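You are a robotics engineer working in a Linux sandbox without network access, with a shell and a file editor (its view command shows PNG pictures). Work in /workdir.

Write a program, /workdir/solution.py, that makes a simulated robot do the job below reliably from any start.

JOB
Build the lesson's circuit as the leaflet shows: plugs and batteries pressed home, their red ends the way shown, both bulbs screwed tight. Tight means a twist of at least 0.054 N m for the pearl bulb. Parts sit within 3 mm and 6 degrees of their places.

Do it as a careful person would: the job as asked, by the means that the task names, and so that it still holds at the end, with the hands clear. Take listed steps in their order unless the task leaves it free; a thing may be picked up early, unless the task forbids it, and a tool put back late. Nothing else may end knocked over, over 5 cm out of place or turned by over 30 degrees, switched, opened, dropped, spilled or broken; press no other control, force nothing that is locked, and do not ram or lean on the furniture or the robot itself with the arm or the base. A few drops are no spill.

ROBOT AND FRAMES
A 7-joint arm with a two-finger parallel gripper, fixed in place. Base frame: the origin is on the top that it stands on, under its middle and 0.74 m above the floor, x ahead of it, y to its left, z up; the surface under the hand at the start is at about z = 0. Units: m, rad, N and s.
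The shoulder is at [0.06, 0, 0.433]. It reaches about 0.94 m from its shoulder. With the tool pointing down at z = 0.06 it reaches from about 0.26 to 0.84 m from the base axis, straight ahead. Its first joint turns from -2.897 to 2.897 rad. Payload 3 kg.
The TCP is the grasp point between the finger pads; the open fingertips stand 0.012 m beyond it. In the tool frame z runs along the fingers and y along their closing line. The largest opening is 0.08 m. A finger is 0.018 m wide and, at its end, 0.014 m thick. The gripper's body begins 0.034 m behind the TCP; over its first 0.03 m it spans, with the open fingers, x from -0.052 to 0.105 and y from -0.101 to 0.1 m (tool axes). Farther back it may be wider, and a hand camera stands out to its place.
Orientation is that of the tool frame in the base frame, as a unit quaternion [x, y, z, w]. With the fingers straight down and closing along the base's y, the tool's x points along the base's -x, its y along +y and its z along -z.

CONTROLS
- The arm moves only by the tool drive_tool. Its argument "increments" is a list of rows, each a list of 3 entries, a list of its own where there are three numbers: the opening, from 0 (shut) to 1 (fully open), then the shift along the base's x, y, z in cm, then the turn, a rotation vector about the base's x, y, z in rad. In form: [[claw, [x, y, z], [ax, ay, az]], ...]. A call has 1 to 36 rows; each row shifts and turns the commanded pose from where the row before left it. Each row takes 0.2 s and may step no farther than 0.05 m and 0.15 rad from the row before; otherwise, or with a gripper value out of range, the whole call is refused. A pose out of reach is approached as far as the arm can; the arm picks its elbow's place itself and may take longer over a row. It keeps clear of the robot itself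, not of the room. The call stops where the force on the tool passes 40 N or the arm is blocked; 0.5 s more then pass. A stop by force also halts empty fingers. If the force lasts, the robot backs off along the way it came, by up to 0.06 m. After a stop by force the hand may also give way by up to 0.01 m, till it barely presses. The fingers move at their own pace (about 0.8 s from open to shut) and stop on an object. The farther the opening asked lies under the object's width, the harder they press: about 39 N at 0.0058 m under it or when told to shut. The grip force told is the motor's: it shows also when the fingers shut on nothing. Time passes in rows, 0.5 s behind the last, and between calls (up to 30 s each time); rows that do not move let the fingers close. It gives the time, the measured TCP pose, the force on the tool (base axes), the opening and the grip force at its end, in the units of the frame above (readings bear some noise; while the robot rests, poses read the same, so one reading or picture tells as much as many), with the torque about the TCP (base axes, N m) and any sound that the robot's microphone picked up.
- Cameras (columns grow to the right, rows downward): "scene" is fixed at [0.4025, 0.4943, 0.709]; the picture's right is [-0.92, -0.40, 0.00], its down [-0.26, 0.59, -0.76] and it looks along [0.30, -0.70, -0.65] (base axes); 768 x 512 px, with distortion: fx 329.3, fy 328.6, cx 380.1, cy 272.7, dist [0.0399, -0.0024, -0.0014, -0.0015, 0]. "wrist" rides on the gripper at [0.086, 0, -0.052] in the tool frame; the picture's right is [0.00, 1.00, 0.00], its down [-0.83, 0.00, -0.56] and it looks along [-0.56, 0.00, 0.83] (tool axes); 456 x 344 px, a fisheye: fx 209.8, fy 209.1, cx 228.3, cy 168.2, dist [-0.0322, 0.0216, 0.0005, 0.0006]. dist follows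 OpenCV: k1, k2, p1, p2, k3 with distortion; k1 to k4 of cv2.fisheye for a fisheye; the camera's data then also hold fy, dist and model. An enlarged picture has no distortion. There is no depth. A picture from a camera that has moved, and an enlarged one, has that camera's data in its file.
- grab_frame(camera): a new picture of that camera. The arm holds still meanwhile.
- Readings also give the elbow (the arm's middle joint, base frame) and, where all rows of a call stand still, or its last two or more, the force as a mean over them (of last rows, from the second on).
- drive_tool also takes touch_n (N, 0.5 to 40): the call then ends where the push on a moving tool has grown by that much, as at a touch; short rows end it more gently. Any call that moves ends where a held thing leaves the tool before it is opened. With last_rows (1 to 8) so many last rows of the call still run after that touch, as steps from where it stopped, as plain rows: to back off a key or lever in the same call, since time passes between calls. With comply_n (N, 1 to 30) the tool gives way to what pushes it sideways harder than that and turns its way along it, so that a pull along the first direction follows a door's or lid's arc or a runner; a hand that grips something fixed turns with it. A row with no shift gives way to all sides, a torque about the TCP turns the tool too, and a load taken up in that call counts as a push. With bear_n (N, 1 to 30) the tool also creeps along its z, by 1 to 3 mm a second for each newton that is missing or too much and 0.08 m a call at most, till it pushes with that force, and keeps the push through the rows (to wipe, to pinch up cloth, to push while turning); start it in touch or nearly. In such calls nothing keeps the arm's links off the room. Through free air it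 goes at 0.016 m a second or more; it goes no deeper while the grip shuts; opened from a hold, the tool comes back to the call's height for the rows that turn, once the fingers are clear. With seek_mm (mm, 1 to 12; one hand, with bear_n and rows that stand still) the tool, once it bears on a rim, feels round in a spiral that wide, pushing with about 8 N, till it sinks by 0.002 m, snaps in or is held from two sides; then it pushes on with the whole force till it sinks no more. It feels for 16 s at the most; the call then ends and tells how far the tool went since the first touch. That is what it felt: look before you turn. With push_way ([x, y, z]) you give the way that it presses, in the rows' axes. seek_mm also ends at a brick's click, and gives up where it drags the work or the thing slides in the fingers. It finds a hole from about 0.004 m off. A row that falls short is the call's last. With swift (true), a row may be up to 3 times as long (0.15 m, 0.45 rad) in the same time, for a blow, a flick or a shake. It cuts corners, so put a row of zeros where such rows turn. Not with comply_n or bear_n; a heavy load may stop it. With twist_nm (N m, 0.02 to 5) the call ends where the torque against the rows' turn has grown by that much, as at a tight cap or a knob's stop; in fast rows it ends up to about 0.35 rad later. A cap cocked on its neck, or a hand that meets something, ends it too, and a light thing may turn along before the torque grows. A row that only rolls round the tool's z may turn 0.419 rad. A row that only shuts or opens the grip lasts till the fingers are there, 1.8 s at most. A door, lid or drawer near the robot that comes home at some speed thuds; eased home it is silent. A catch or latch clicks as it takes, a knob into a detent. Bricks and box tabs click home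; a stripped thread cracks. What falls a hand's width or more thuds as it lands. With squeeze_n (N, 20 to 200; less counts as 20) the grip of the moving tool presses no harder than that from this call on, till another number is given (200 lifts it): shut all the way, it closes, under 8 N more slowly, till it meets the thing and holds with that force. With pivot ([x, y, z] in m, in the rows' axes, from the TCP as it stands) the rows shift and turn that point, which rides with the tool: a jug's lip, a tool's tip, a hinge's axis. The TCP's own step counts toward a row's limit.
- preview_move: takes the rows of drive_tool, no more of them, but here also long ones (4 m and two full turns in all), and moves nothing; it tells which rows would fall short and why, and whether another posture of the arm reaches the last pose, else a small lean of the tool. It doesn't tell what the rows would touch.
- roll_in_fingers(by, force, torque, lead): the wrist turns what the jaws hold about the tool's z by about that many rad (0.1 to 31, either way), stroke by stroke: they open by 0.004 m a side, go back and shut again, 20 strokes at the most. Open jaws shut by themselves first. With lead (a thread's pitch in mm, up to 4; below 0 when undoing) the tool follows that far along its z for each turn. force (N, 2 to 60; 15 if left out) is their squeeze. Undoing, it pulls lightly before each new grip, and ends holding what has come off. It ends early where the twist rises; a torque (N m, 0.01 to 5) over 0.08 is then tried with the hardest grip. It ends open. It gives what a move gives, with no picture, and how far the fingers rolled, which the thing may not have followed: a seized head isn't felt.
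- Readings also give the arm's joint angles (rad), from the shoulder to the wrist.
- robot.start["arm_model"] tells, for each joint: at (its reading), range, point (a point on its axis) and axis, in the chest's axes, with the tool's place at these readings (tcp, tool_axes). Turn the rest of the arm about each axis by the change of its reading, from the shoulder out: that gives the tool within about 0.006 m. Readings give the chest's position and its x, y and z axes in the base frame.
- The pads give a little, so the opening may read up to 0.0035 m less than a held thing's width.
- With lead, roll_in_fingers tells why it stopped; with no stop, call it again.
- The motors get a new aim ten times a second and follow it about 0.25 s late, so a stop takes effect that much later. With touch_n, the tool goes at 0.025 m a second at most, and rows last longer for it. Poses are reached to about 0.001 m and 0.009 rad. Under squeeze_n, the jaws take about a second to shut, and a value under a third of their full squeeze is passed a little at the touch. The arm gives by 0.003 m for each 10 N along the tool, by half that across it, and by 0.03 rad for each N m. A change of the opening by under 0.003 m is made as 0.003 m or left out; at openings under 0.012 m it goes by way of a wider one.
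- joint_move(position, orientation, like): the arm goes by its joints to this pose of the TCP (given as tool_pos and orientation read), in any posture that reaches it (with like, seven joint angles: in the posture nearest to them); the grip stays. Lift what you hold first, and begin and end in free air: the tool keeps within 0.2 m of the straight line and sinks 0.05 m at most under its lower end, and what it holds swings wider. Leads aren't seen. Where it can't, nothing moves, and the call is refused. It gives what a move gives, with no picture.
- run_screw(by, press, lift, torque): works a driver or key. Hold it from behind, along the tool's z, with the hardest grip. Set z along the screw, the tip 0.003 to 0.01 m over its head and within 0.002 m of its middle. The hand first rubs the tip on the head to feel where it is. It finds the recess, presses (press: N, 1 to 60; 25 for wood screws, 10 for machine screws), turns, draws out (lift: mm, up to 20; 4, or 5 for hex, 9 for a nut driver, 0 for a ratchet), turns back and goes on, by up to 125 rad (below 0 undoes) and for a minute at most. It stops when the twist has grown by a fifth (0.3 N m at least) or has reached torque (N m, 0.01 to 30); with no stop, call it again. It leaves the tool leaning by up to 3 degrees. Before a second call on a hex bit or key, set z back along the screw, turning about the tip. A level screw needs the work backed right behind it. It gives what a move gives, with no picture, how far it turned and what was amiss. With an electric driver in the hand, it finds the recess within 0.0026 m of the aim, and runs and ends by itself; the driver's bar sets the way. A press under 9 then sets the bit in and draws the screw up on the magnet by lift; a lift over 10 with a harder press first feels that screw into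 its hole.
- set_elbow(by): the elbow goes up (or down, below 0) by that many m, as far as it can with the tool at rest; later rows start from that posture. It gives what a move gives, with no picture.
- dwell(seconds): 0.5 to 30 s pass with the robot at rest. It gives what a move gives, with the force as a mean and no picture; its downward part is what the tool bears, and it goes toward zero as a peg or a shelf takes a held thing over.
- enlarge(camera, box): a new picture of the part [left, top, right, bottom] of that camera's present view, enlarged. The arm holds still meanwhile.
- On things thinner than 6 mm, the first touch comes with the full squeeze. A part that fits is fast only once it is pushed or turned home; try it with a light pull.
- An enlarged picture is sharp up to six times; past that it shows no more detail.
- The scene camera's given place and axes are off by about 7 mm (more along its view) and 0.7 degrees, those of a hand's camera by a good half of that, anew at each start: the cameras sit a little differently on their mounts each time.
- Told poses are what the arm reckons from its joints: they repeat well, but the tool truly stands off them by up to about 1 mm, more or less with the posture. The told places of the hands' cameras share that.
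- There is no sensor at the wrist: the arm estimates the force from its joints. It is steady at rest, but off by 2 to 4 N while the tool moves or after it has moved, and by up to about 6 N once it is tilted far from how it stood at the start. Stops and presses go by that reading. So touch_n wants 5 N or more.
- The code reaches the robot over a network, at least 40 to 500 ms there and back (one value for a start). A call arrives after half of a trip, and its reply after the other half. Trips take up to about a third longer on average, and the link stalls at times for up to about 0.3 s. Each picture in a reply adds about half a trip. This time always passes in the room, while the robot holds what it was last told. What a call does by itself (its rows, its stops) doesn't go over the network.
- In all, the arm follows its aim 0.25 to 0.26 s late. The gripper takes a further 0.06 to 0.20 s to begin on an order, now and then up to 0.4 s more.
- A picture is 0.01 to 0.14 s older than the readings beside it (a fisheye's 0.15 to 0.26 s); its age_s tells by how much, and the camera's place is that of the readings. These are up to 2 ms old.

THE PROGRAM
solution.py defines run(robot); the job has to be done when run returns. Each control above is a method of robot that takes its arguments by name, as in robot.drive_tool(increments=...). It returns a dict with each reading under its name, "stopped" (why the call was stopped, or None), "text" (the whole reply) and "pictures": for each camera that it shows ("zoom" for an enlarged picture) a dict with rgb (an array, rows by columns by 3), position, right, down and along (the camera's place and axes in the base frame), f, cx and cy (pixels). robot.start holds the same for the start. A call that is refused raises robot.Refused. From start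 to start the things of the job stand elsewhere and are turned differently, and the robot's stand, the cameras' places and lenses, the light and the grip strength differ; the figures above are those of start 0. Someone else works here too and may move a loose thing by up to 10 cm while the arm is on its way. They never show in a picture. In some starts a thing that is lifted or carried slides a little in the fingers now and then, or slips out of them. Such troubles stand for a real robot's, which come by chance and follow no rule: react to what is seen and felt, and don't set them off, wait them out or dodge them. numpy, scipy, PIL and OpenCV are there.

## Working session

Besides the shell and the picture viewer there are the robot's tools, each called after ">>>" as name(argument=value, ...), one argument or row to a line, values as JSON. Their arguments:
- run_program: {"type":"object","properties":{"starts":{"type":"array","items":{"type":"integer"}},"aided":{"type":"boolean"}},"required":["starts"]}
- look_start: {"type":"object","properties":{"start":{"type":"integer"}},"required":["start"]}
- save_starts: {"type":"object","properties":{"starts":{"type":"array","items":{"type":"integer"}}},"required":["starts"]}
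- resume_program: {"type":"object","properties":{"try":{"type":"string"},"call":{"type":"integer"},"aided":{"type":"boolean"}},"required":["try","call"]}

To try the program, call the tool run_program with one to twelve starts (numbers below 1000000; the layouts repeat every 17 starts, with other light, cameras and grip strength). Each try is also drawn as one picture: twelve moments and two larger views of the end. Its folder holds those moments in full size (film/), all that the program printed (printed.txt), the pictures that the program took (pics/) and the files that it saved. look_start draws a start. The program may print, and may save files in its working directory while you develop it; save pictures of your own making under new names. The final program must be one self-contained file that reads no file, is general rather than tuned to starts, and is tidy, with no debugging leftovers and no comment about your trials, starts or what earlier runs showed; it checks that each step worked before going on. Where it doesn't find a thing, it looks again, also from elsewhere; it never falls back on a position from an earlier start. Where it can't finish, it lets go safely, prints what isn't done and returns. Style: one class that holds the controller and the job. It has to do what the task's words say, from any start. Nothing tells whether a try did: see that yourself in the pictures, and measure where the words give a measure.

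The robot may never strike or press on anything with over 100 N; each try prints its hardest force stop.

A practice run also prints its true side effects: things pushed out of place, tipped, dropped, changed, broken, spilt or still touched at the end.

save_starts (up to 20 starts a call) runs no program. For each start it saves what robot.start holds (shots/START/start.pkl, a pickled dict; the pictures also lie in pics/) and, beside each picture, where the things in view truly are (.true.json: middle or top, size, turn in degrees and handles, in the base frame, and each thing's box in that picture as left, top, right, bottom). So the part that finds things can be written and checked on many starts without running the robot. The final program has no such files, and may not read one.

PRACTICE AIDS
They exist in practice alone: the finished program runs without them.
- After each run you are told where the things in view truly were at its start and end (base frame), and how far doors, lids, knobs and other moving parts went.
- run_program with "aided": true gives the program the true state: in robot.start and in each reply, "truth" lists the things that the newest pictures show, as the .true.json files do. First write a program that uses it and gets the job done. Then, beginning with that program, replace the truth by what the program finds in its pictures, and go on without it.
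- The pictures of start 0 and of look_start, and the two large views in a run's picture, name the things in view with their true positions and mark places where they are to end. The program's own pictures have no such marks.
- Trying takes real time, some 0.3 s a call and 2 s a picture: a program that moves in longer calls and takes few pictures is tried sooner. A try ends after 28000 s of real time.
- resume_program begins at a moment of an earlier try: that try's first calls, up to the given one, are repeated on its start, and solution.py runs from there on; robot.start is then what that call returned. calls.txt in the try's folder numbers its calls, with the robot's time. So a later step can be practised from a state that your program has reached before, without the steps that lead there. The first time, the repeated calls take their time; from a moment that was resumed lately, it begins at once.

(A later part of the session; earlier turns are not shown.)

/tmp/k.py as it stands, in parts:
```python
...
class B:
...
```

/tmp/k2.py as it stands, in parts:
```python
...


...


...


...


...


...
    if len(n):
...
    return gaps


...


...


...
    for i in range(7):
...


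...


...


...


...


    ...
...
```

View /workdir/pics/a.png

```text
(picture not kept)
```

```bash
mkdir -p /workdir/src; cd /workdir; cat > src/a_geometry.py <<'E'
"""Builds the lesson circuit: eleven plugs, two bulbs and two batteries, in the leaflet's order."""
import heapq
import itertools
from types import SimpleNamespace

import cv2
import numpy as np
from scipy import ndimage
from scipy.optimize import least_squares
from scipy.spatial.transform import Rotation

# ---------------------------------------------------------------- poses and boxes

X, Y, Z = np.eye(3)
MM = 0.001
DEG = np.pi / 180


def turn(axis, angle=1.0):
    return Rotation.from_rotvec(np.asarray(axis, float) * angle).as_matrix()


def pose(place=(0, 0, 0), axes=None):
    T = np.eye(4)
    T[:3, 3] = place
    if axes is not None:
        T[:3, :3] = axes
    return T


def spun(axis, angle):
    return pose(axes=turn(axis, angle))


def flat(x, y, z, yaw=0.0):
    return pose((x, y, z), turn(Z, yaw))


def inverse(T):
    return pose(-T[:3, :3].T @ T[:3, 3], T[:3, :3].T)


def apply(T, points):
    return np.asarray(points, float) @ T[:3, :3].T + T[:3, 3]


def moved(T, shift):
    return pose(T[:3, 3] + shift, T[:3, :3])


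def nudged(T, step):
    """T shifted by step[:3] and turned about its own origin by step[3:], both in base axes."""
    return pose(T[:3, 3] + step[:3], turn(step[3:]) @ T[:3, :3])


def difference(T, start):
    """The step for which nudged(start, step) is T."""
    return np.r_[T[:3, 3] - start[:3, 3], Rotation.from_matrix(T[:3, :3] @ start[:3, :3].T).as_rotvec()]


def unit(v):
    return v / np.maximum(np.linalg.norm(v, axis=-1, keepdims=True), 1e-12)


def span(x, y, z):
    """A box, as (pose, half sizes), from its extents in mm."""
    limits = np.sort(np.array([x, y, z], float)) * MM
    return pose(limits.mean(1)), (limits[:, 1] - limits[:, 0]) / 2


def placed(T, boxes):
    return [(T @ frame, half) for frame, half in boxes]


def stacked(boxes):
    return np.array([b[0] for b in boxes]), np.array([b[1] for b in boxes])


def point_gaps(points, frames, halves):
    """Signed distance of every point to every box."""
    local = np.einsum('...bi,bij->...bj', points[..., None, :] - frames[:, :3, 3], frames[:, :3, :3])
    out = np.abs(local) - halves
    return np.linalg.norm(np.maximum(out, 0), axis=-1) + np.minimum(out.max(-1), 0)


def pair_gaps(A, a, B, b):
    """Gap between paired boxes along their best separating axis."""
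    R = A[:, :3, :3].transpose(0, 2, 1) @ B[:, :3, :3]
    t = np.einsum('nji,nj->ni', A[:, :3, :3], B[:, :3, 3] - A[:, :3, 3])
    M = np.abs(R)
    own = np.abs(t) - a - np.einsum('nij,nj->ni', M, b)
    other = np.abs(np.einsum('nij,ni->nj', R, t)) - b - np.einsum('nij,ni->nj', M, a)
    i, j = [1, 2, 0], [2, 0, 1]
    cross = (np.abs(t[:, j, None] * R[:, i] - t[:, i, None] * R[:, j])
             - a[:, i, None] * M[:, j] - a[:, j, None] * M[:, i]
             - b[:, None, i] * M[:, :, j] - b[:, None, j] * M[:, :, i])
    length = np.sqrt(np.maximum(1 - R ** 2, 1e-12))
    cross = np.where(length > 0.05, cross / length, -1.0)
    return np.maximum(np.maximum(own.max(1), other.max(1)), cross.max((1, 2)))


def box_gaps(poses, boxes, room, cap=0.03):
    """Gap, up to cap, between the room and each of the boxes when they ride on each of the poses."""
    frames, halves = stacked(boxes)
    frames = np.asarray(poses)[:, None] @ frames
    near = point_gaps(frames[..., :3, 3], *room) - np.linalg.norm(halves, axis=1)[:, None] < cap
    n, k, b = np.nonzero(near)
    gaps = np.full(frames.shape[:2], cap)
    if len(n):
        np.minimum.at(gaps, (n, k), pair_gaps(frames[n, k], halves[k], room[0][b], room[1][b]))
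    return gaps


def hidden(points, eye, frames, halves):
    """Which of the points a box hides from the eye."""
    start = np.einsum('bi,bij->bj', eye - frames[:, :3, 3], frames[:, :3, :3])
    way = np.einsum('ni,bij->nbj', points - eye, frames[:, :3, :3])
    way = np.where(np.abs(way) < 1e-9, 1e-9, way)
    first, second = (-halves - start) / way, (halves - start) / way
    enter, leave = np.minimum(first, second).max(2), np.maximum(first, second).min(2)
    return ((enter < leave) & (enter > 0) & (enter < 0.995)).any(1)


# ---------------------------------------------------------------- the arm and its hand

SHOULDER = np.array([0.06, 0.0, 0.433])
UPPER_ARM, FOREARM, ELBOW_OFFSET = 0.316, 0.384, 0.0825
LINKS = [(0, 0, 0), (0, 0, -90), (0, UPPER_ARM, 90), (ELBOW_OFFSET, 0, 90),
         (-ELBOW_OFFSET, FOREARM, -90), (0, 0, 90), (0.088, 0, 90)]
JOINT_SIGN = np.array([1, 1, 1, -1, 1, -1, 1.0])
JOINT_ZERO = np.array([0, 0, 0, 0, 0, np.pi, np.pi / 4])
JOINT_RANGE = np.array([[-2.8, 2.8], [-1.68, 1.68], [-2.8, 2.8], [0.58, 3.0], [-2.8, 2.8], [-0.53, 2.3], [-3.6, 2.03]])
FLANGE_TO_TOOL = flat(0, 0, 0.207, 135 * DEG)

# Balls that cover the links: link, then middle and radius in mm.
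BALLS = np.array([
    (0, 0, 0, -310, 76), (0, 0, 0, -270, 70), (0, 0, 0, -230, 64), (0, 0, 0, -190, 60), (0, 0, 0, -140, 60),
    (0, 0, -30, -80, 60), (0, 0, -72, 0, 60), (1, 0, 0, 72, 60), (1, 0, 0, 0, 60), (1, 0, -80, 30, 60),
    (1, 0, -150, 0, 60), (2, 0, 0, -90, 60), (2, 40, 30, -40, 60), (2, 82, 55, 0, 60), (3, 0, 0, 55, 60),
    (3, -40, 40, 30, 60), (3, -82, 100, 0, 60), (4, 0, 0, -220, 60), (4, 0, 60, -160, 45), (4, 0, 85, -100, 35),
    (4, 0, 85, -50, 40), (4, 0, 75, 0, 55), (4, 0, 30, 0, 52), (5, 0, 0, 5, 52), (5, 45, 15, 0, 52),
    (5, 88, 35, 0, 48), (5, 88, -10, 0, 46), (6, 0, 0, 70, 47), (6, 42, 42, 80, 38)])
TRUNK, WRIST, SWINGING = slice(0, 12), slice(18, None), slice(10, None)

HAND_BODY = [span((-21, 21), (-101, 101), (-45, -34)), span((-26, 26), (-104, 104), (-60, -45)),
             span((-32, 32), (-104, 104), (-128, -60)), span((-53, -30), (-22, 22), (-86, -44)),
             (pose((0.0935, 0, -0.0675), turn(Y, -34 * DEG)), np.array([15, 18, 13]) * MM),
             (pose((0.055, 0, -0.087), turn(Y, -20 * DEG)), np.array([32, 10, 7]) * MM)]
STAND = [span((-200, 143), (-139, 221), (68, 101)), span((-100, 60), (-96, 96), (100, 240)),
         span((-210, -120), (130, 220), (100, 1000))]
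FULL_OPENING = 0.08
PAD_MIDDLE = 3.4 * MM


def fingers(opening):
    """Boxes of both fingers; the first two are the tips."""
    g = opening / 2 / MM
    return [span((-w, w), (side * (g + inner), side * (g + outer)), z)
            for w, inner, outer, z in ((9, 0, 14.5, (-7, 12)), (10, 4, 21, (-16, -7)), (11, 10, 27, (-34, -16)))
            for side in (1, -1)]


def link(index, angle):
    a, d, twist = LINKS[index]
    c, s, ct, st = np.cos(angle), np.sin(angle), np.cos(twist * DEG), np.sin(twist * DEG)
    T = np.zeros(np.shape(angle) + (4, 4))
    T[..., 0, 0], T[..., 0, 1], T[..., 0, 3], T[..., 3, 3] = c, -s, a, 1
    T[..., 1, 0], T[..., 1, 1], T[..., 1, 2], T[..., 1, 3] = s * ct, c * ct, -st, -st * d
    T[..., 2, 0], T[..., 2, 1], T[..., 2, 2], T[..., 2, 3] = s * st, c * st, ct, ct * d
    return T


def link_frames(joints):
    """Frames of the seven links and, last, of the tool."""
    angles = np.asarray(joints) * JOINT_SIGN + JOINT_ZERO
    frames = [pose(SHOULDER)]
    for i in range(7):
        frames.append(frames[-1] @ link(i, angles[..., i]))
    return np.stack(frames[1:] + [frames[-1] @ FLANGE_TO_TOOL], -3)


def postures(tool, last=None):
    """All joint angles that give the tool's pose, for a sweep of the last joint."""
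    last = (np.linspace(*JOINT_RANGE[6], 110) if last is None else last) + JOINT_ZERO[6]
    sixth = tool @ inverse(FLANGE_TO_TOOL) @ np.linalg.inv(link(6, last))
    back = np.einsum('nji,nj->ni', sixth[:, :3, :3], SHOULDER - sixth[:, :3, 3])
    upper, fore = np.hypot(UPPER_ARM, ELBOW_OFFSET), np.hypot(FOREARM, ELBOW_OFFSET)
    with np.errstate(invalid='ignore', divide='ignore'):
        elbow = (np.arccos((upper ** 2 + fore ** 2 - (back ** 2).sum(1)) / (2 * upper * fore))
                 + np.arctan2(UPPER_ARM, ELBOW_OFFSET) + np.arctan2(FOREARM, ELBOW_OFFSET) - 2 * np.pi)
        across = ELBOW_OFFSET * (1 - np.cos(elbow)) - UPPER_ARM * np.sin(elbow)
        along = ELBOW_OFFSET * np.sin(elbow) - UPPER_ARM * np.cos(elbow) - FOREARM
        roll = np.arcsin(back[:, 2] / across)
    good = np.tile(np.nonzero(np.isfinite(roll))[0], 2)
    roll = np.where(np.arange(len(good)) < len(good) // 2, roll[good], np.pi - roll[good])
    pitch = np.arctan2(along[good], across[good] * np.cos(roll)) - np.arctan2(back[good, 1], back[good, 0])
    lower = link(3, elbow[good]) @ link(4, roll) @ link(5, pitch)
    R = sixth[good, :3, :3] @ lower[:, :3, :3].transpose(0, 2, 1)
    angles = np.vstack([np.column_stack([np.arctan2(s * R[:, 1, 2], s * R[:, 0, 2]),
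                                         s * np.arccos(np.clip(R[:, 2, 2], -1, 1)),
                                         np.arctan2(s * R[:, 2, 1], -s * R[:, 2, 0]),
                                         elbow[good], roll, pitch, last[good]]) for s in (1, -1)])
    middle = JOINT_RANGE.mean(1)
    joints = ((angles - JOINT_ZERO) * JOINT_SIGN - middle + np.pi) % (2 * np.pi) - np.pi + middle
    return joints[((joints >= JOINT_RANGE[:, 0]) & (joints <= JOINT_RANGE[:, 1])).all(1)]


def nearest_posture(tool, joints):
    """The posture for the tool's pose that is closest to the given one, or None."""
    sweep = np.r_[np.linspace(-0.1, 0.1, 81), np.linspace(-1, 1, 100)]
    found = postures(tool, joints[6] + sweep)
    return found[np.argmin(((found - joints) ** 2).sum(1))] if len(found) else None


def strain(joints):
    """Grows near the joints' limits and with an awkward elbow or wrist."""
    room = np.minimum(joints - JOINT_RANGE[:, 0], JOINT_RANGE[:, 1] - joints)
    return 1.5 * np.exp(-room / 0.1).sum(-1) + 0.3 * joints[..., 2] ** 2 + 0.1 * joints[..., 4] ** 2


def arm_gaps(joints, room):
    """Least gap of the links to the room, and of wrist and hand to the arm's own trunk."""
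    frames = link_frames(joints)
    own = frames[:, BALLS[:, 0]]
    middles = np.einsum('nkij,kj->nki', own[..., :3, :3], BALLS[:, 1:4] * MM) + own[..., :3, 3]
    radii = BALLS[:, 4] * MM
    to_room = (point_gaps(middles[:, SWINGING], *room).min(2) - radii[SWINGING]).min(1)
    apart = np.linalg.norm(middles[:, WRIST, None] - middles[:, None, TRUNK], axis=-1)
    to_wrist = (apart - radii[WRIST, None] - radii[TRUNK]).min((1, 2))
    trunk = np.einsum('nki,nij->nkj', middles[:, TRUNK] - frames[:, 7, None, :3, 3], frames[:, 7, :3, :3])
    to_hand = (point_gaps(trunk, *stacked(HAND_BODY)).min(2) - radii[TRUNK]).min(1)
    return np.minimum(to_room, np.minimum(to_wrist, to_hand))


E
cat > src/d_motion.py <<'E'
    # ------------------------------------------------------------ talking to the robot

    def call(self, control, **arguments):
        """Runs a control and notes the readings; a held part that has left the fingers is a setback."""
        reply = getattr(self.robot, control)(**arguments)
        if 'tool_pos' in reply:
            self.note(reply)
        return reply

    def note(self, reply):
        self.tool = pose(reply['tool_pos'], Rotation.from_quat(reply['orientation']).as_matrix())
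        self.joints = np.array(reply['joint angles'])
        self.gap = reply['finger_gap']
        self.force = np.array(reply.get('mean force', reply['force']))
        self.heard += str(reply.get('heard') or '')

    def drive(self, waypoints, step=0.02, **options):
        """Straight lines through the poses. True unless the robot stopped on the way."""
        rows = []
        for target in waypoints:
            change = difference(target, self.aim)
            count = int(max(1, np.ceil(np.linalg.norm(change[:3]) / step), np.ceil(np.linalg.norm(change[3:]) / 0.1)))
            change /= count
            rows += [[self.claw, (change[:3] * 100).tolist(), change[3:].tolist()]] * count
            self.aim = target
        for first in range(0, len(rows), 36):
            reply = self.call('drive_tool', increments=rows[first:first + 36], **options)
            if reply['stopped'] or 'short' in reply['text']:
                self.aim = self.tool
                return False
        return True

    def set_opening(self, opening, **options):
        self.claw = float(np.clip(opening / FULL_OPENING, 0, 1))
        self.drive([self.aim], **options)

    # ------------------------------------------------------------ moving through free air

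    def room(self, without=None, aloft=False):
        """Everything known to be in the way, as stacked boxes; aloft, a floor covers all that is low."""
        boxes = STAND + [span((-2000, 2000), (-2000, 2000), (-100, TRAVEL_FLOOR / MM if aloft else 0)),
                         (pose(self.scene_eye), np.full(3, 0.05))]
        if self.panel is not None:
            boxes += placed(self.panel, SURROUNDINGS) + placed(self.leaflet, LEAFLET_BOXES)
        if not aloft:
            boxes += placed(self.panel, PANEL_BOXES) + self.clutter
            for rack in self.racks:
                boxes += placed(rack.pose, rack.boxes)
            for part in self.parts:
                if part is not without and part is not self.held:
                    boxes += placed(part.pose, part.kind.boxes)
        return stacked(boxes)

    def air_gaps(self, joints, room):
        """Least gap of arm, hand and held part at each of the postures."""
        boxes = HAND_BODY + fingers(self.gap)
        if self.held:
            boxes = boxes + placed(self.in_hand, self.held.kind.boxes)
        return np.minimum(arm_gaps(joints, room), box_gaps(link_frames(joints)[:, 7], boxes, room).min(1))

    def route(self, goal):
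        """Postures from here to the goal, with clear straight joint moves between them."""
        room = self.room(aloft=True)
        nodes = [self.joints, goal]
        needed = min(0.02, self.air_gaps(np.array(nodes), room).min() - 2 * MM)
        for end in nodes[:2]:
            tool = link_frames(end)[7]
            outward = unit((tool[:3, 3] - SHOULDER) * [1, 1, 0])
            for shift in (0.06 * Z, 0.14 * Z, 0.08 * (Z + outward), 0.08 * (Z - outward)):
                nodes.append(nearest_posture(moved(tool, shift), end))
            nodes.append(np.array([np.arctan2(outward[1], outward[0]), -0.3, 0, 2.5, 0, 0.95, end[6]]))
        nodes = [q for q in nodes if q is not None]
        for extra in (0, 30, 80):
            for _ in range(extra):
                mix = nodes[0] + (goal - nodes[0]) * self.random.random() + self.random.normal(0, 0.4, 7)
                nodes.append(np.clip(mix, *JOINT_RANGE.T))
            nodes = nodes[:2] + [q for q, gap in zip(nodes[2:], self.air_gaps(np.array(nodes[2:]), room)) if gap > needed]
            queue, reached = [(0.0, 0.0, (0,))], set()
            while queue:
                _, length, path = heapq.heappop(queue)
                here = nodes[path[-1]]
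                if path[-1] in reached:
                    continue
                if len(path) > 1:
                    before = nodes[path[-2]]
                    samples = np.linspace(before, here, 3 + int(np.linalg.norm(here - before) / 0.04))
                    if self.air_gaps(samples, room).min() < needed:
                        continue
                if path[-1] == 1:
                    return [nodes[k] for k in path[1:]]
                reached.add(path[-1])
                for k, node in enumerate(nodes):
                    if k not in reached:
                        further = length + 0.3 + np.linalg.norm(node - here)
                        heapq.heappush(queue, (further + np.linalg.norm(goal - node), further, path + (k,)))
        raise RuntimeError('no clear way for the arm')

    def swing(self, goal, splits=3):
        """One straight joint move; if the robot refuses it, its halves."""
        start, tool = self.joints, link_frames(goal)[7]
        if np.abs(goal - start).max() < 1.5 or not splits:
            try:
                reply = self.call('joint_move', position=tool[:3, 3].tolist(), like=goal.tolist(),
                                  orientation=Rotation.from_matrix(tool[:3, :3]).as_quat().tolist())
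            except self.robot.Refused:
                if not splits:
                    raise RuntimeError('the robot refused a move') from None
            else:
                self.aim = self.tool if reply['stopped'] else tool
                if reply['stopped']:
                    raise RuntimeError('a move was stopped: ' + reply['stopped'])
                return
        self.swing((start + goal) / 2, splits - 1)
        self.swing(goal, splits - 1)

    def travel(self, goal):
        for joints in self.route(goal):
            self.swing(joints, 4)

    def best_posture(self, tool, room, needed):
        """The easiest clear posture for the tool's pose, with its cost; (None, inf) if there is none."""
        found = postures(tool)
        if len(found):
            costs = strain(found) + 0.02 * ((found - self.joints) ** 2).sum(1)
            order = np.argsort(costs)
            for some in (order[:6], order[6:]):
                if len(some):
                    gaps = arm_gaps(found[some], room)
                    total = np.where(gaps > needed, costs[some] + 3 * np.exp(-(gaps - needed) / 0.008), np.inf)
                    if total.min() < costs[some[0]] + 1 or (len(some) != 6 and np.isfinite(total.min())):
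                        return found[some[np.argmin(total)]], total.min()
        return None, np.inf

E
cat >> /tmp/k2.py <<'E'
E
cat src/a_geometry.py > /tmp/k2.py; cat >> /tmp/k2.py <<'E'
import time
room=stacked(STAND+[span((-2000,2000),(-2000,2000),(-100,0))])
P=[0.173,0.006,0.035]
D=np.diag([-1,1,-1.])
for yaw in (0,np.pi):
  for tilt in (0,15,25,30,35,45,55):
    T=pose(P,turn(Y,tilt*DEG)@turn(Z,yaw)@D); t=time.time()
    Q=postures(T); t1=time.time(); g=arm_gaps(Q,room) if len(Q) else np.array([-1]); t2=time.time()
    print(round(yaw),tilt,len(Q),'arm %.3f'%g.max(),Q[g.argmax()].round(2) if len(Q) else '','hand %.3f'%box_gaps([T],HAND_BODY+fingers(0.064),room).min(),'%.1f %.1f ms'%((t1-t)*1e3,(t2-t1)*1e3))
E
python3 /tmp/k2.py
```

```text
0 0 64 arm -0.061 [ 0.79  0.71 -0.25  2.88  2.78  0.46 -2.21] hand -0.018 1.0 3.5 ms
0 15 81 arm -0.053 [-0.45  0.73  0.05  2.78 -2.3   0.19  1.93] hand 0.006 0.6 3.9 ms
0 25 109 arm -0.033 [ 0.05  0.85 -0.11  2.55 -2.79 -0.19 -3.55] hand 0.020 0.5 5.3 ms
0 30 89 arm -0.024 [-0.11  0.91  0.23  2.5   2.66 -0.31 -2.57] hand 0.020 0.5 3.8 ms
0 35 67 arm -0.016 [ 0.37  0.66 -0.04  2.89  0.89  0.27 -0.6 ] hand 0.020 0.5 2.9 ms
0 45 45 arm 0.003 [ 0.4   0.69 -0.15  2.82  0.59  0.49 -0.4 ] hand 0.020 0.4 2.0 ms
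0 55 55 arm 0.022 [ 1.7   1.52 -0.83  2.6   1.43  1.75 -0.91] hand 0.017 0.4 2.4 ms
3 0 70 arm -0.016 [-1.65 -0.87  2.7   2.96  2.61  0.7   1.62] hand -0.022 0.4 3.1 ms
3 15 82 arm 0.003 [-0.14  0.75 -0.03  2.69 -2.7   0.05 -0.6 ] hand -0.010 0.4 3.6 ms
3 25 89 arm 0.011 [ 0.05  0.85 -0.11  2.55 -2.8  -0.19 -0.4 ] hand 0.001 0.4 3.9 ms
3 30 83 arm 0.016 [ 0.14  0.91 -0.21  2.5  -2.64 -0.31 -0.55] hand 0.006 0.5 3.6 ms
3 35 62 arm 0.021 [ 0.21  0.97 -0.25  2.44 -2.62 -0.42 -0.55] hand 0.012 0.5 2.7 ms
3 45 36 arm 0.032 [-0.45  0.7   0.21  2.81 -0.65  0.51 -2.67] hand -0.001 0.4 1.7 ms
3 55 37 arm 0.044 [ 2.39 -0.85 -2.72  2.68 -0.77  0.86 -2.57] hand -0.018 0.4 1.6 ms
```

```bash
cd /workdir && ls -R src dev | head -50 && cat src/a_geometry.py
```

```text
dev:
base.py
cal0.py
exp.py
handview.py
kin.py
sheet.py
tops.py
vis.py

src:
a_geometry.py
d_motion.py
"""Builds the lesson circuit: eleven plugs, two bulbs and two batteries, in the leaflet's order."""
import heapq
import itertools
from types import SimpleNamespace

import cv2
import numpy as np
from scipy import ndimage
from scipy.optimize import least_squares
from scipy.spatial.transform import Rotation

# ---------------------------------------------------------------- poses and boxes

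X, Y, Z = np.eye(3)
MM = 0.001
DEG = np.pi / 180


def turn(axis, angle=1.0):
    return Rotation.from_rotvec(np.asarray(axis, float) * angle).as_matrix()


def pose(place=(0, 0, 0), axes=None):
    T = np.eye(4)
    T[:3, 3] = place
    if axes is not None:
        T[:3, :3] = axes
    return T


def spun(axis, angle):
    return pose(axes=turn(axis, angle))


def flat(x, y, z, yaw=0.0):
    return pose((x, y, z), turn(Z, yaw))


def inverse(T):
    return pose(-T[:3, :3].T @ T[:3, 3], T[:3, :3].T)


def apply(T, points):
    return np.asarray(points, float) @ T[:3, :3].T + T[:3, 3]


def moved(T, shift):
    return pose(T[:3, 3] + shift, T[:3, :3])


def nudged(T, step):
    """T shifted by step[:3] and turned about its own origin by step[3:], both in base axes."""
    return pose(T[:3, 3] + step[:3], turn(step[3:]) @ T[:3, :3])


def difference(T, start):
    """The step for which nudged(start, step) is T."""
    return np.r_[T[:3, 3] - start[:3, 3], Rotation.from_matrix(T[:3, :3] @ start[:3, :3].T).as_rotvec()]


def unit(v):
    return v / np.maximum(np.linalg.norm(v, axis=-1, keepdims=True), 1e-12)


def span(x, y, z):
    """A box, as (pose, half sizes), from its extents in mm."""
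    limits = np.sort(np.array([x, y, z], float)) * MM
    return pose(limits.mean(1)), (limits[:, 1] - limits[:, 0]) / 2


def placed(T, boxes):
    return [(T @ frame, half) for frame, half in boxes]


def stacked(boxes):
    return np.array([b[0] for b in boxes]), np.array([b[1] for b in boxes])


def point_gaps(points, frames, halves):
    """Signed distance of every point to every box."""
    local = np.einsum('...bi,bij->...bj', points[..., None, :] - frames[:, :3, 3], frames[:, :3, :3])
    out = np.abs(local) - halves
    return np.linalg.norm(np.maximum(out, 0), axis=-1) + np.minimum(out.max(-1), 0)


def pair_gaps(A, a, B, b):
    """Gap between paired boxes along their best separating axis."""
    R = A[:, :3, :3].transpose(0, 2, 1) @ B[:, :3, :3]
    t = np.einsum('nji,nj->ni', A[:, :3, :3], B[:, :3, 3] - A[:, :3, 3])
    M = np.abs(R)
    own = np.abs(t) - a - np.einsum('nij,nj->ni', M, b)
    other = np.abs(np.einsum('nij,ni->nj', R, t)) - b - np.einsum('nij,ni->nj', M, a)
    i, j = [1, 2, 0], [2, 0, 1]
    cross = (np.abs(t[:, j, None] * R[:, i] - t[:, i, None] * R[:, j])
             - a[:, i, None] * M[:, j] - a[:, j, None] * M[:, i]
             - b[:, None, i] * M[:, :, j] - b[:, None, j] * M[:, :, i])
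    length = np.sqrt(np.maximum(1 - R ** 2, 1e-12))
    cross = np.where(length > 0.05, cross / length, -1.0)
    return np.maximum(np.maximum(own.max(1), other.max(1)), cross.max((1, 2)))


def box_gaps(poses, boxes, room, cap=0.03):
    """Gap, up to cap, between the room and each of the boxes when they ride on each of the poses."""
    frames, halves = stacked(boxes)
    frames = np.asarray(poses)[:, None] @ frames
    near = point_gaps(frames[..., :3, 3], *room) - np.linalg.norm(halves, axis=1)[:, None] < cap
    n, k, b = np.nonzero(near)
    gaps = np.full(frames.shape[:2], cap)
    if len(n):
        np.minimum.at(gaps, (n, k), pair_gaps(frames[n, k], halves[k], room[0][b], room[1][b]))
    return gaps


def hidden(points, eye, frames, halves):
    """Which of the points a box hides from the eye."""
    start = np.einsum('bi,bij->bj', eye - frames[:, :3, 3], frames[:, :3, :3])
    way = np.einsum('ni,bij->nbj', points - eye, frames[:, :3, :3])
    way = np.where(np.abs(way) < 1e-9, 1e-9, way)
    first, second = (-halves - start) / way, (halves - start) / way
    enter, leave = np.minimum(first, second).max(2), np.maximum(first, second).min(2)
    return ((enter < leave) & (enter > 0) & (enter < 0.995)).any(1)


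# ---------------------------------------------------------------- the arm and its hand

SHOULDER = np.array([0.06, 0.0, 0.433])
UPPER_ARM, FOREARM, ELBOW_OFFSET = 0.316, 0.384, 0.0825
LINKS = [(0, 0, 0), (0, 0, -90), (0, UPPER_ARM, 90), (ELBOW_OFFSET, 0, 90),
         (-ELBOW_OFFSET, FOREARM, -90), (0, 0, 90), (0.088, 0, 90)]
JOINT_SIGN = np.array([1, 1, 1, -1, 1, -1, 1.0])
JOINT_ZERO = np.array([0, 0, 0, 0, 0, np.pi, np.pi / 4])
JOINT_RANGE = np.array([[-2.8, 2.8], [-1.68, 1.68], [-2.8, 2.8], [0.58, 3.0], [-2.8, 2.8], [-0.53, 2.3], [-3.6, 2.03]])
FLANGE_TO_TOOL = flat(0, 0, 0.207, 135 * DEG)

# Balls that cover the links: link, then middle and radius in mm.
BALLS = np.array([
    (0, 0, 0, -310, 76), (0, 0, 0, -270, 70), (0, 0, 0, -230, 64), (0, 0, 0, -190, 60), (0, 0, 0, -140, 60),
    (0, 0, -30, -80, 60), (0, 0, -72, 0, 60), (1, 0, 0, 72, 60), (1, 0, 0, 0, 60), (1, 0, -80, 30, 60),
    (1, 0, -150, 0, 60), (2, 0, 0, -90, 60), (2, 40, 30, -40, 60), (2, 82, 55, 0, 60), (3, 0, 0, 55, 60),
    (3, -40, 40, 30, 60), (3, -82, 100, 0, 60), (4, 0, 0, -220, 60), (4, 0, 60, -160, 45), (4, 0, 85, -100, 35),
    (4, 0, 85, -50, 40), (4, 0, 75, 0, 55), (4, 0, 30, 0, 52), (5, 0, 0, 5, 52), (5, 45, 15, 0, 52),
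    (5, 88, 35, 0, 48), (5, 88, -10, 0, 46), (6, 0, 0, 70, 47), (6, 42, 42, 80, 38)])
TRUNK, WRIST, SWINGING = slice(0, 12), slice(18, None), slice(10, None)

HAND_BODY = [span((-21, 21), (-101, 101), (-45, -34)), span((-26, 26), (-104, 104), (-60, -45)),
             span((-32, 32), (-104, 104), (-128, -60)), span((-53, -30), (-22, 22), (-86, -44)),
             (pose((0.0935, 0, -0.0675), turn(Y, -34 * DEG)), np.array([15, 18, 13]) * MM),
             (pose((0.055, 0, -0.087), turn(Y, -20 * DEG)), np.array([32, 10, 7]) * MM)]
STAND = [span((-200, 143), (-139, 221), (68, 101)), span((-100, 60), (-96, 96), (100, 240)),
         span((-210, -120), (130, 220), (100, 1000))]
FULL_OPENING = 0.08
PAD_MIDDLE = 3.4 * MM


def fingers(opening):
    """Boxes of both fingers; the first two are the tips."""
    g = opening / 2 / MM
    return [span((-w, w), (side * (g + inner), side * (g + outer)), z)
            for w, inner, outer, z in ((9, 0, 14.5, (-7, 12)), (10, 4, 21, (-16, -7)), (11, 10, 27, (-34, -16)))
            for side in (1, -1)]


def link(index, angle):
    a, d, twist = LINKS[index]
    c, s, ct, st = np.cos(angle), np.sin(angle), np.cos(twist * DEG), np.sin(twist * DEG)
    T = np.zeros(np.shape(angle) + (4, 4))
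    T[..., 0, 0], T[..., 0, 1], T[..., 0, 3], T[..., 3, 3] = c, -s, a, 1
    T[..., 1, 0], T[..., 1, 1], T[..., 1, 2], T[..., 1, 3] = s * ct, c * ct, -st, -st * d
    T[..., 2, 0], T[..., 2, 1], T[..., 2, 2], T[..., 2, 3] = s * st, c * st, ct, ct * d
    return T


def link_frames(joints):
    """Frames of the seven links and, last, of the tool."""
    angles = np.asarray(joints) * JOINT_SIGN + JOINT_ZERO
    frames = [pose(SHOULDER)]
    for i in range(7):
        frames.append(frames[-1] @ link(i, angles[..., i]))
    return np.stack(frames[1:] + [frames[-1] @ FLANGE_TO_TOOL], -3)


def postures(tool, last=None):
    """All joint angles that give the tool's pose, for a sweep of the last joint."""
    last = (np.linspace(*JOINT_RANGE[6], 110) if last is None else last) + JOINT_ZERO[6]
    sixth = tool @ inverse(FLANGE_TO_TOOL) @ np.linalg.inv(link(6, last))
    back = np.einsum('nji,nj->ni', sixth[:, :3, :3], SHOULDER - sixth[:, :3, 3])
    upper, fore = np.hypot(UPPER_ARM, ELBOW_OFFSET), np.hypot(FOREARM, ELBOW_OFFSET)
    with np.errstate(invalid='ignore', divide='ignore'):
        elbow = (np.arccos((upper ** 2 + fore ** 2 - (back ** 2).sum(1)) / (2 * upper * fore))
                 + np.arctan2(UPPER_ARM, ELBOW_OFFSET) + np.arctan2(FOREARM, ELBOW_OFFSET) - 2 * np.pi)
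        across = ELBOW_OFFSET * (1 - np.cos(elbow)) - UPPER_ARM * np.sin(elbow)
        along = ELBOW_OFFSET * np.sin(elbow) - UPPER_ARM * np.cos(elbow) - FOREARM
        roll = np.arcsin(back[:, 2] / across)
    good = np.tile(np.nonzero(np.isfinite(roll))[0], 2)
    roll = np.where(np.arange(len(good)) < len(good) // 2, roll[good], np.pi - roll[good])
    pitch = np.arctan2(along[good], across[good] * np.cos(roll)) - np.arctan2(back[good, 1], back[good, 0])
    lower = link(3, elbow[good]) @ link(4, roll) @ link(5, pitch)
    R = sixth[good, :3, :3] @ lower[:, :3, :3].transpose(0, 2, 1)
    angles = np.vstack([np.column_stack([np.arctan2(s * R[:, 1, 2], s * R[:, 0, 2]),
                                         s * np.arccos(np.clip(R[:, 2, 2], -1, 1)),
                                         np.arctan2(s * R[:, 2, 1], -s * R[:, 2, 0]),
                                         elbow[good], roll, pitch, last[good]]) for s in (1, -1)])
    middle = JOINT_RANGE.mean(1)
    joints = ((angles - JOINT_ZERO) * JOINT_SIGN - middle + np.pi) % (2 * np.pi) - np.pi + middle
    return joints[((joints >= JOINT_RANGE[:, 0]) & (joints <= JOINT_RANGE[:, 1])).all(1)]


def nearest_posture(tool, joints):
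    """The posture for the tool's pose that is closest to the given one, or None."""
    sweep = np.r_[np.linspace(-0.1, 0.1, 81), np.linspace(-1, 1, 100)]
    found = postures(tool, joints[6] + sweep)
    return found[np.argmin(((found - joints) ** 2).sum(1))] if len(found) else None


def strain(joints):
    """Grows near the joints' limits and with an awkward elbow or wrist."""
    room = np.minimum(joints - JOINT_RANGE[:, 0], JOINT_RANGE[:, 1] - joints)
    return 1.5 * np.exp(-room / 0.1).sum(-1) + 0.3 * joints[..., 2] ** 2 + 0.1 * joints[..., 4] ** 2


def arm_gaps(joints, room):
    """Least gap of the links to the room, and of wrist and hand to the arm's own trunk."""
    frames = link_frames(joints)
    own = frames[:, BALLS[:, 0]]
    middles = np.einsum('nkij,kj->nki', own[..., :3, :3], BALLS[:, 1:4] * MM) + own[..., :3, 3]
    radii = BALLS[:, 4] * MM
    to_room = (point_gaps(middles[:, SWINGING], *room).min(2) - radii[SWINGING]).min(1)
    apart = np.linalg.norm(middles[:, WRIST, None] - middles[:, None, TRUNK], axis=-1)
    to_wrist = (apart - radii[WRIST, None] - radii[TRUNK]).min((1, 2))
    trunk = np.einsum('nki,nij->nkj', middles[:, TRUNK] - frames[:, 7, None, :3, 3], frames[:, 7, :3, :3])
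    to_hand = (point_gaps(trunk, *stacked(HAND_BODY)).min(2) - radii[TRUNK]).min(1)
    return np.minimum(to_room, np.minimum(to_wrist, to_hand))
```

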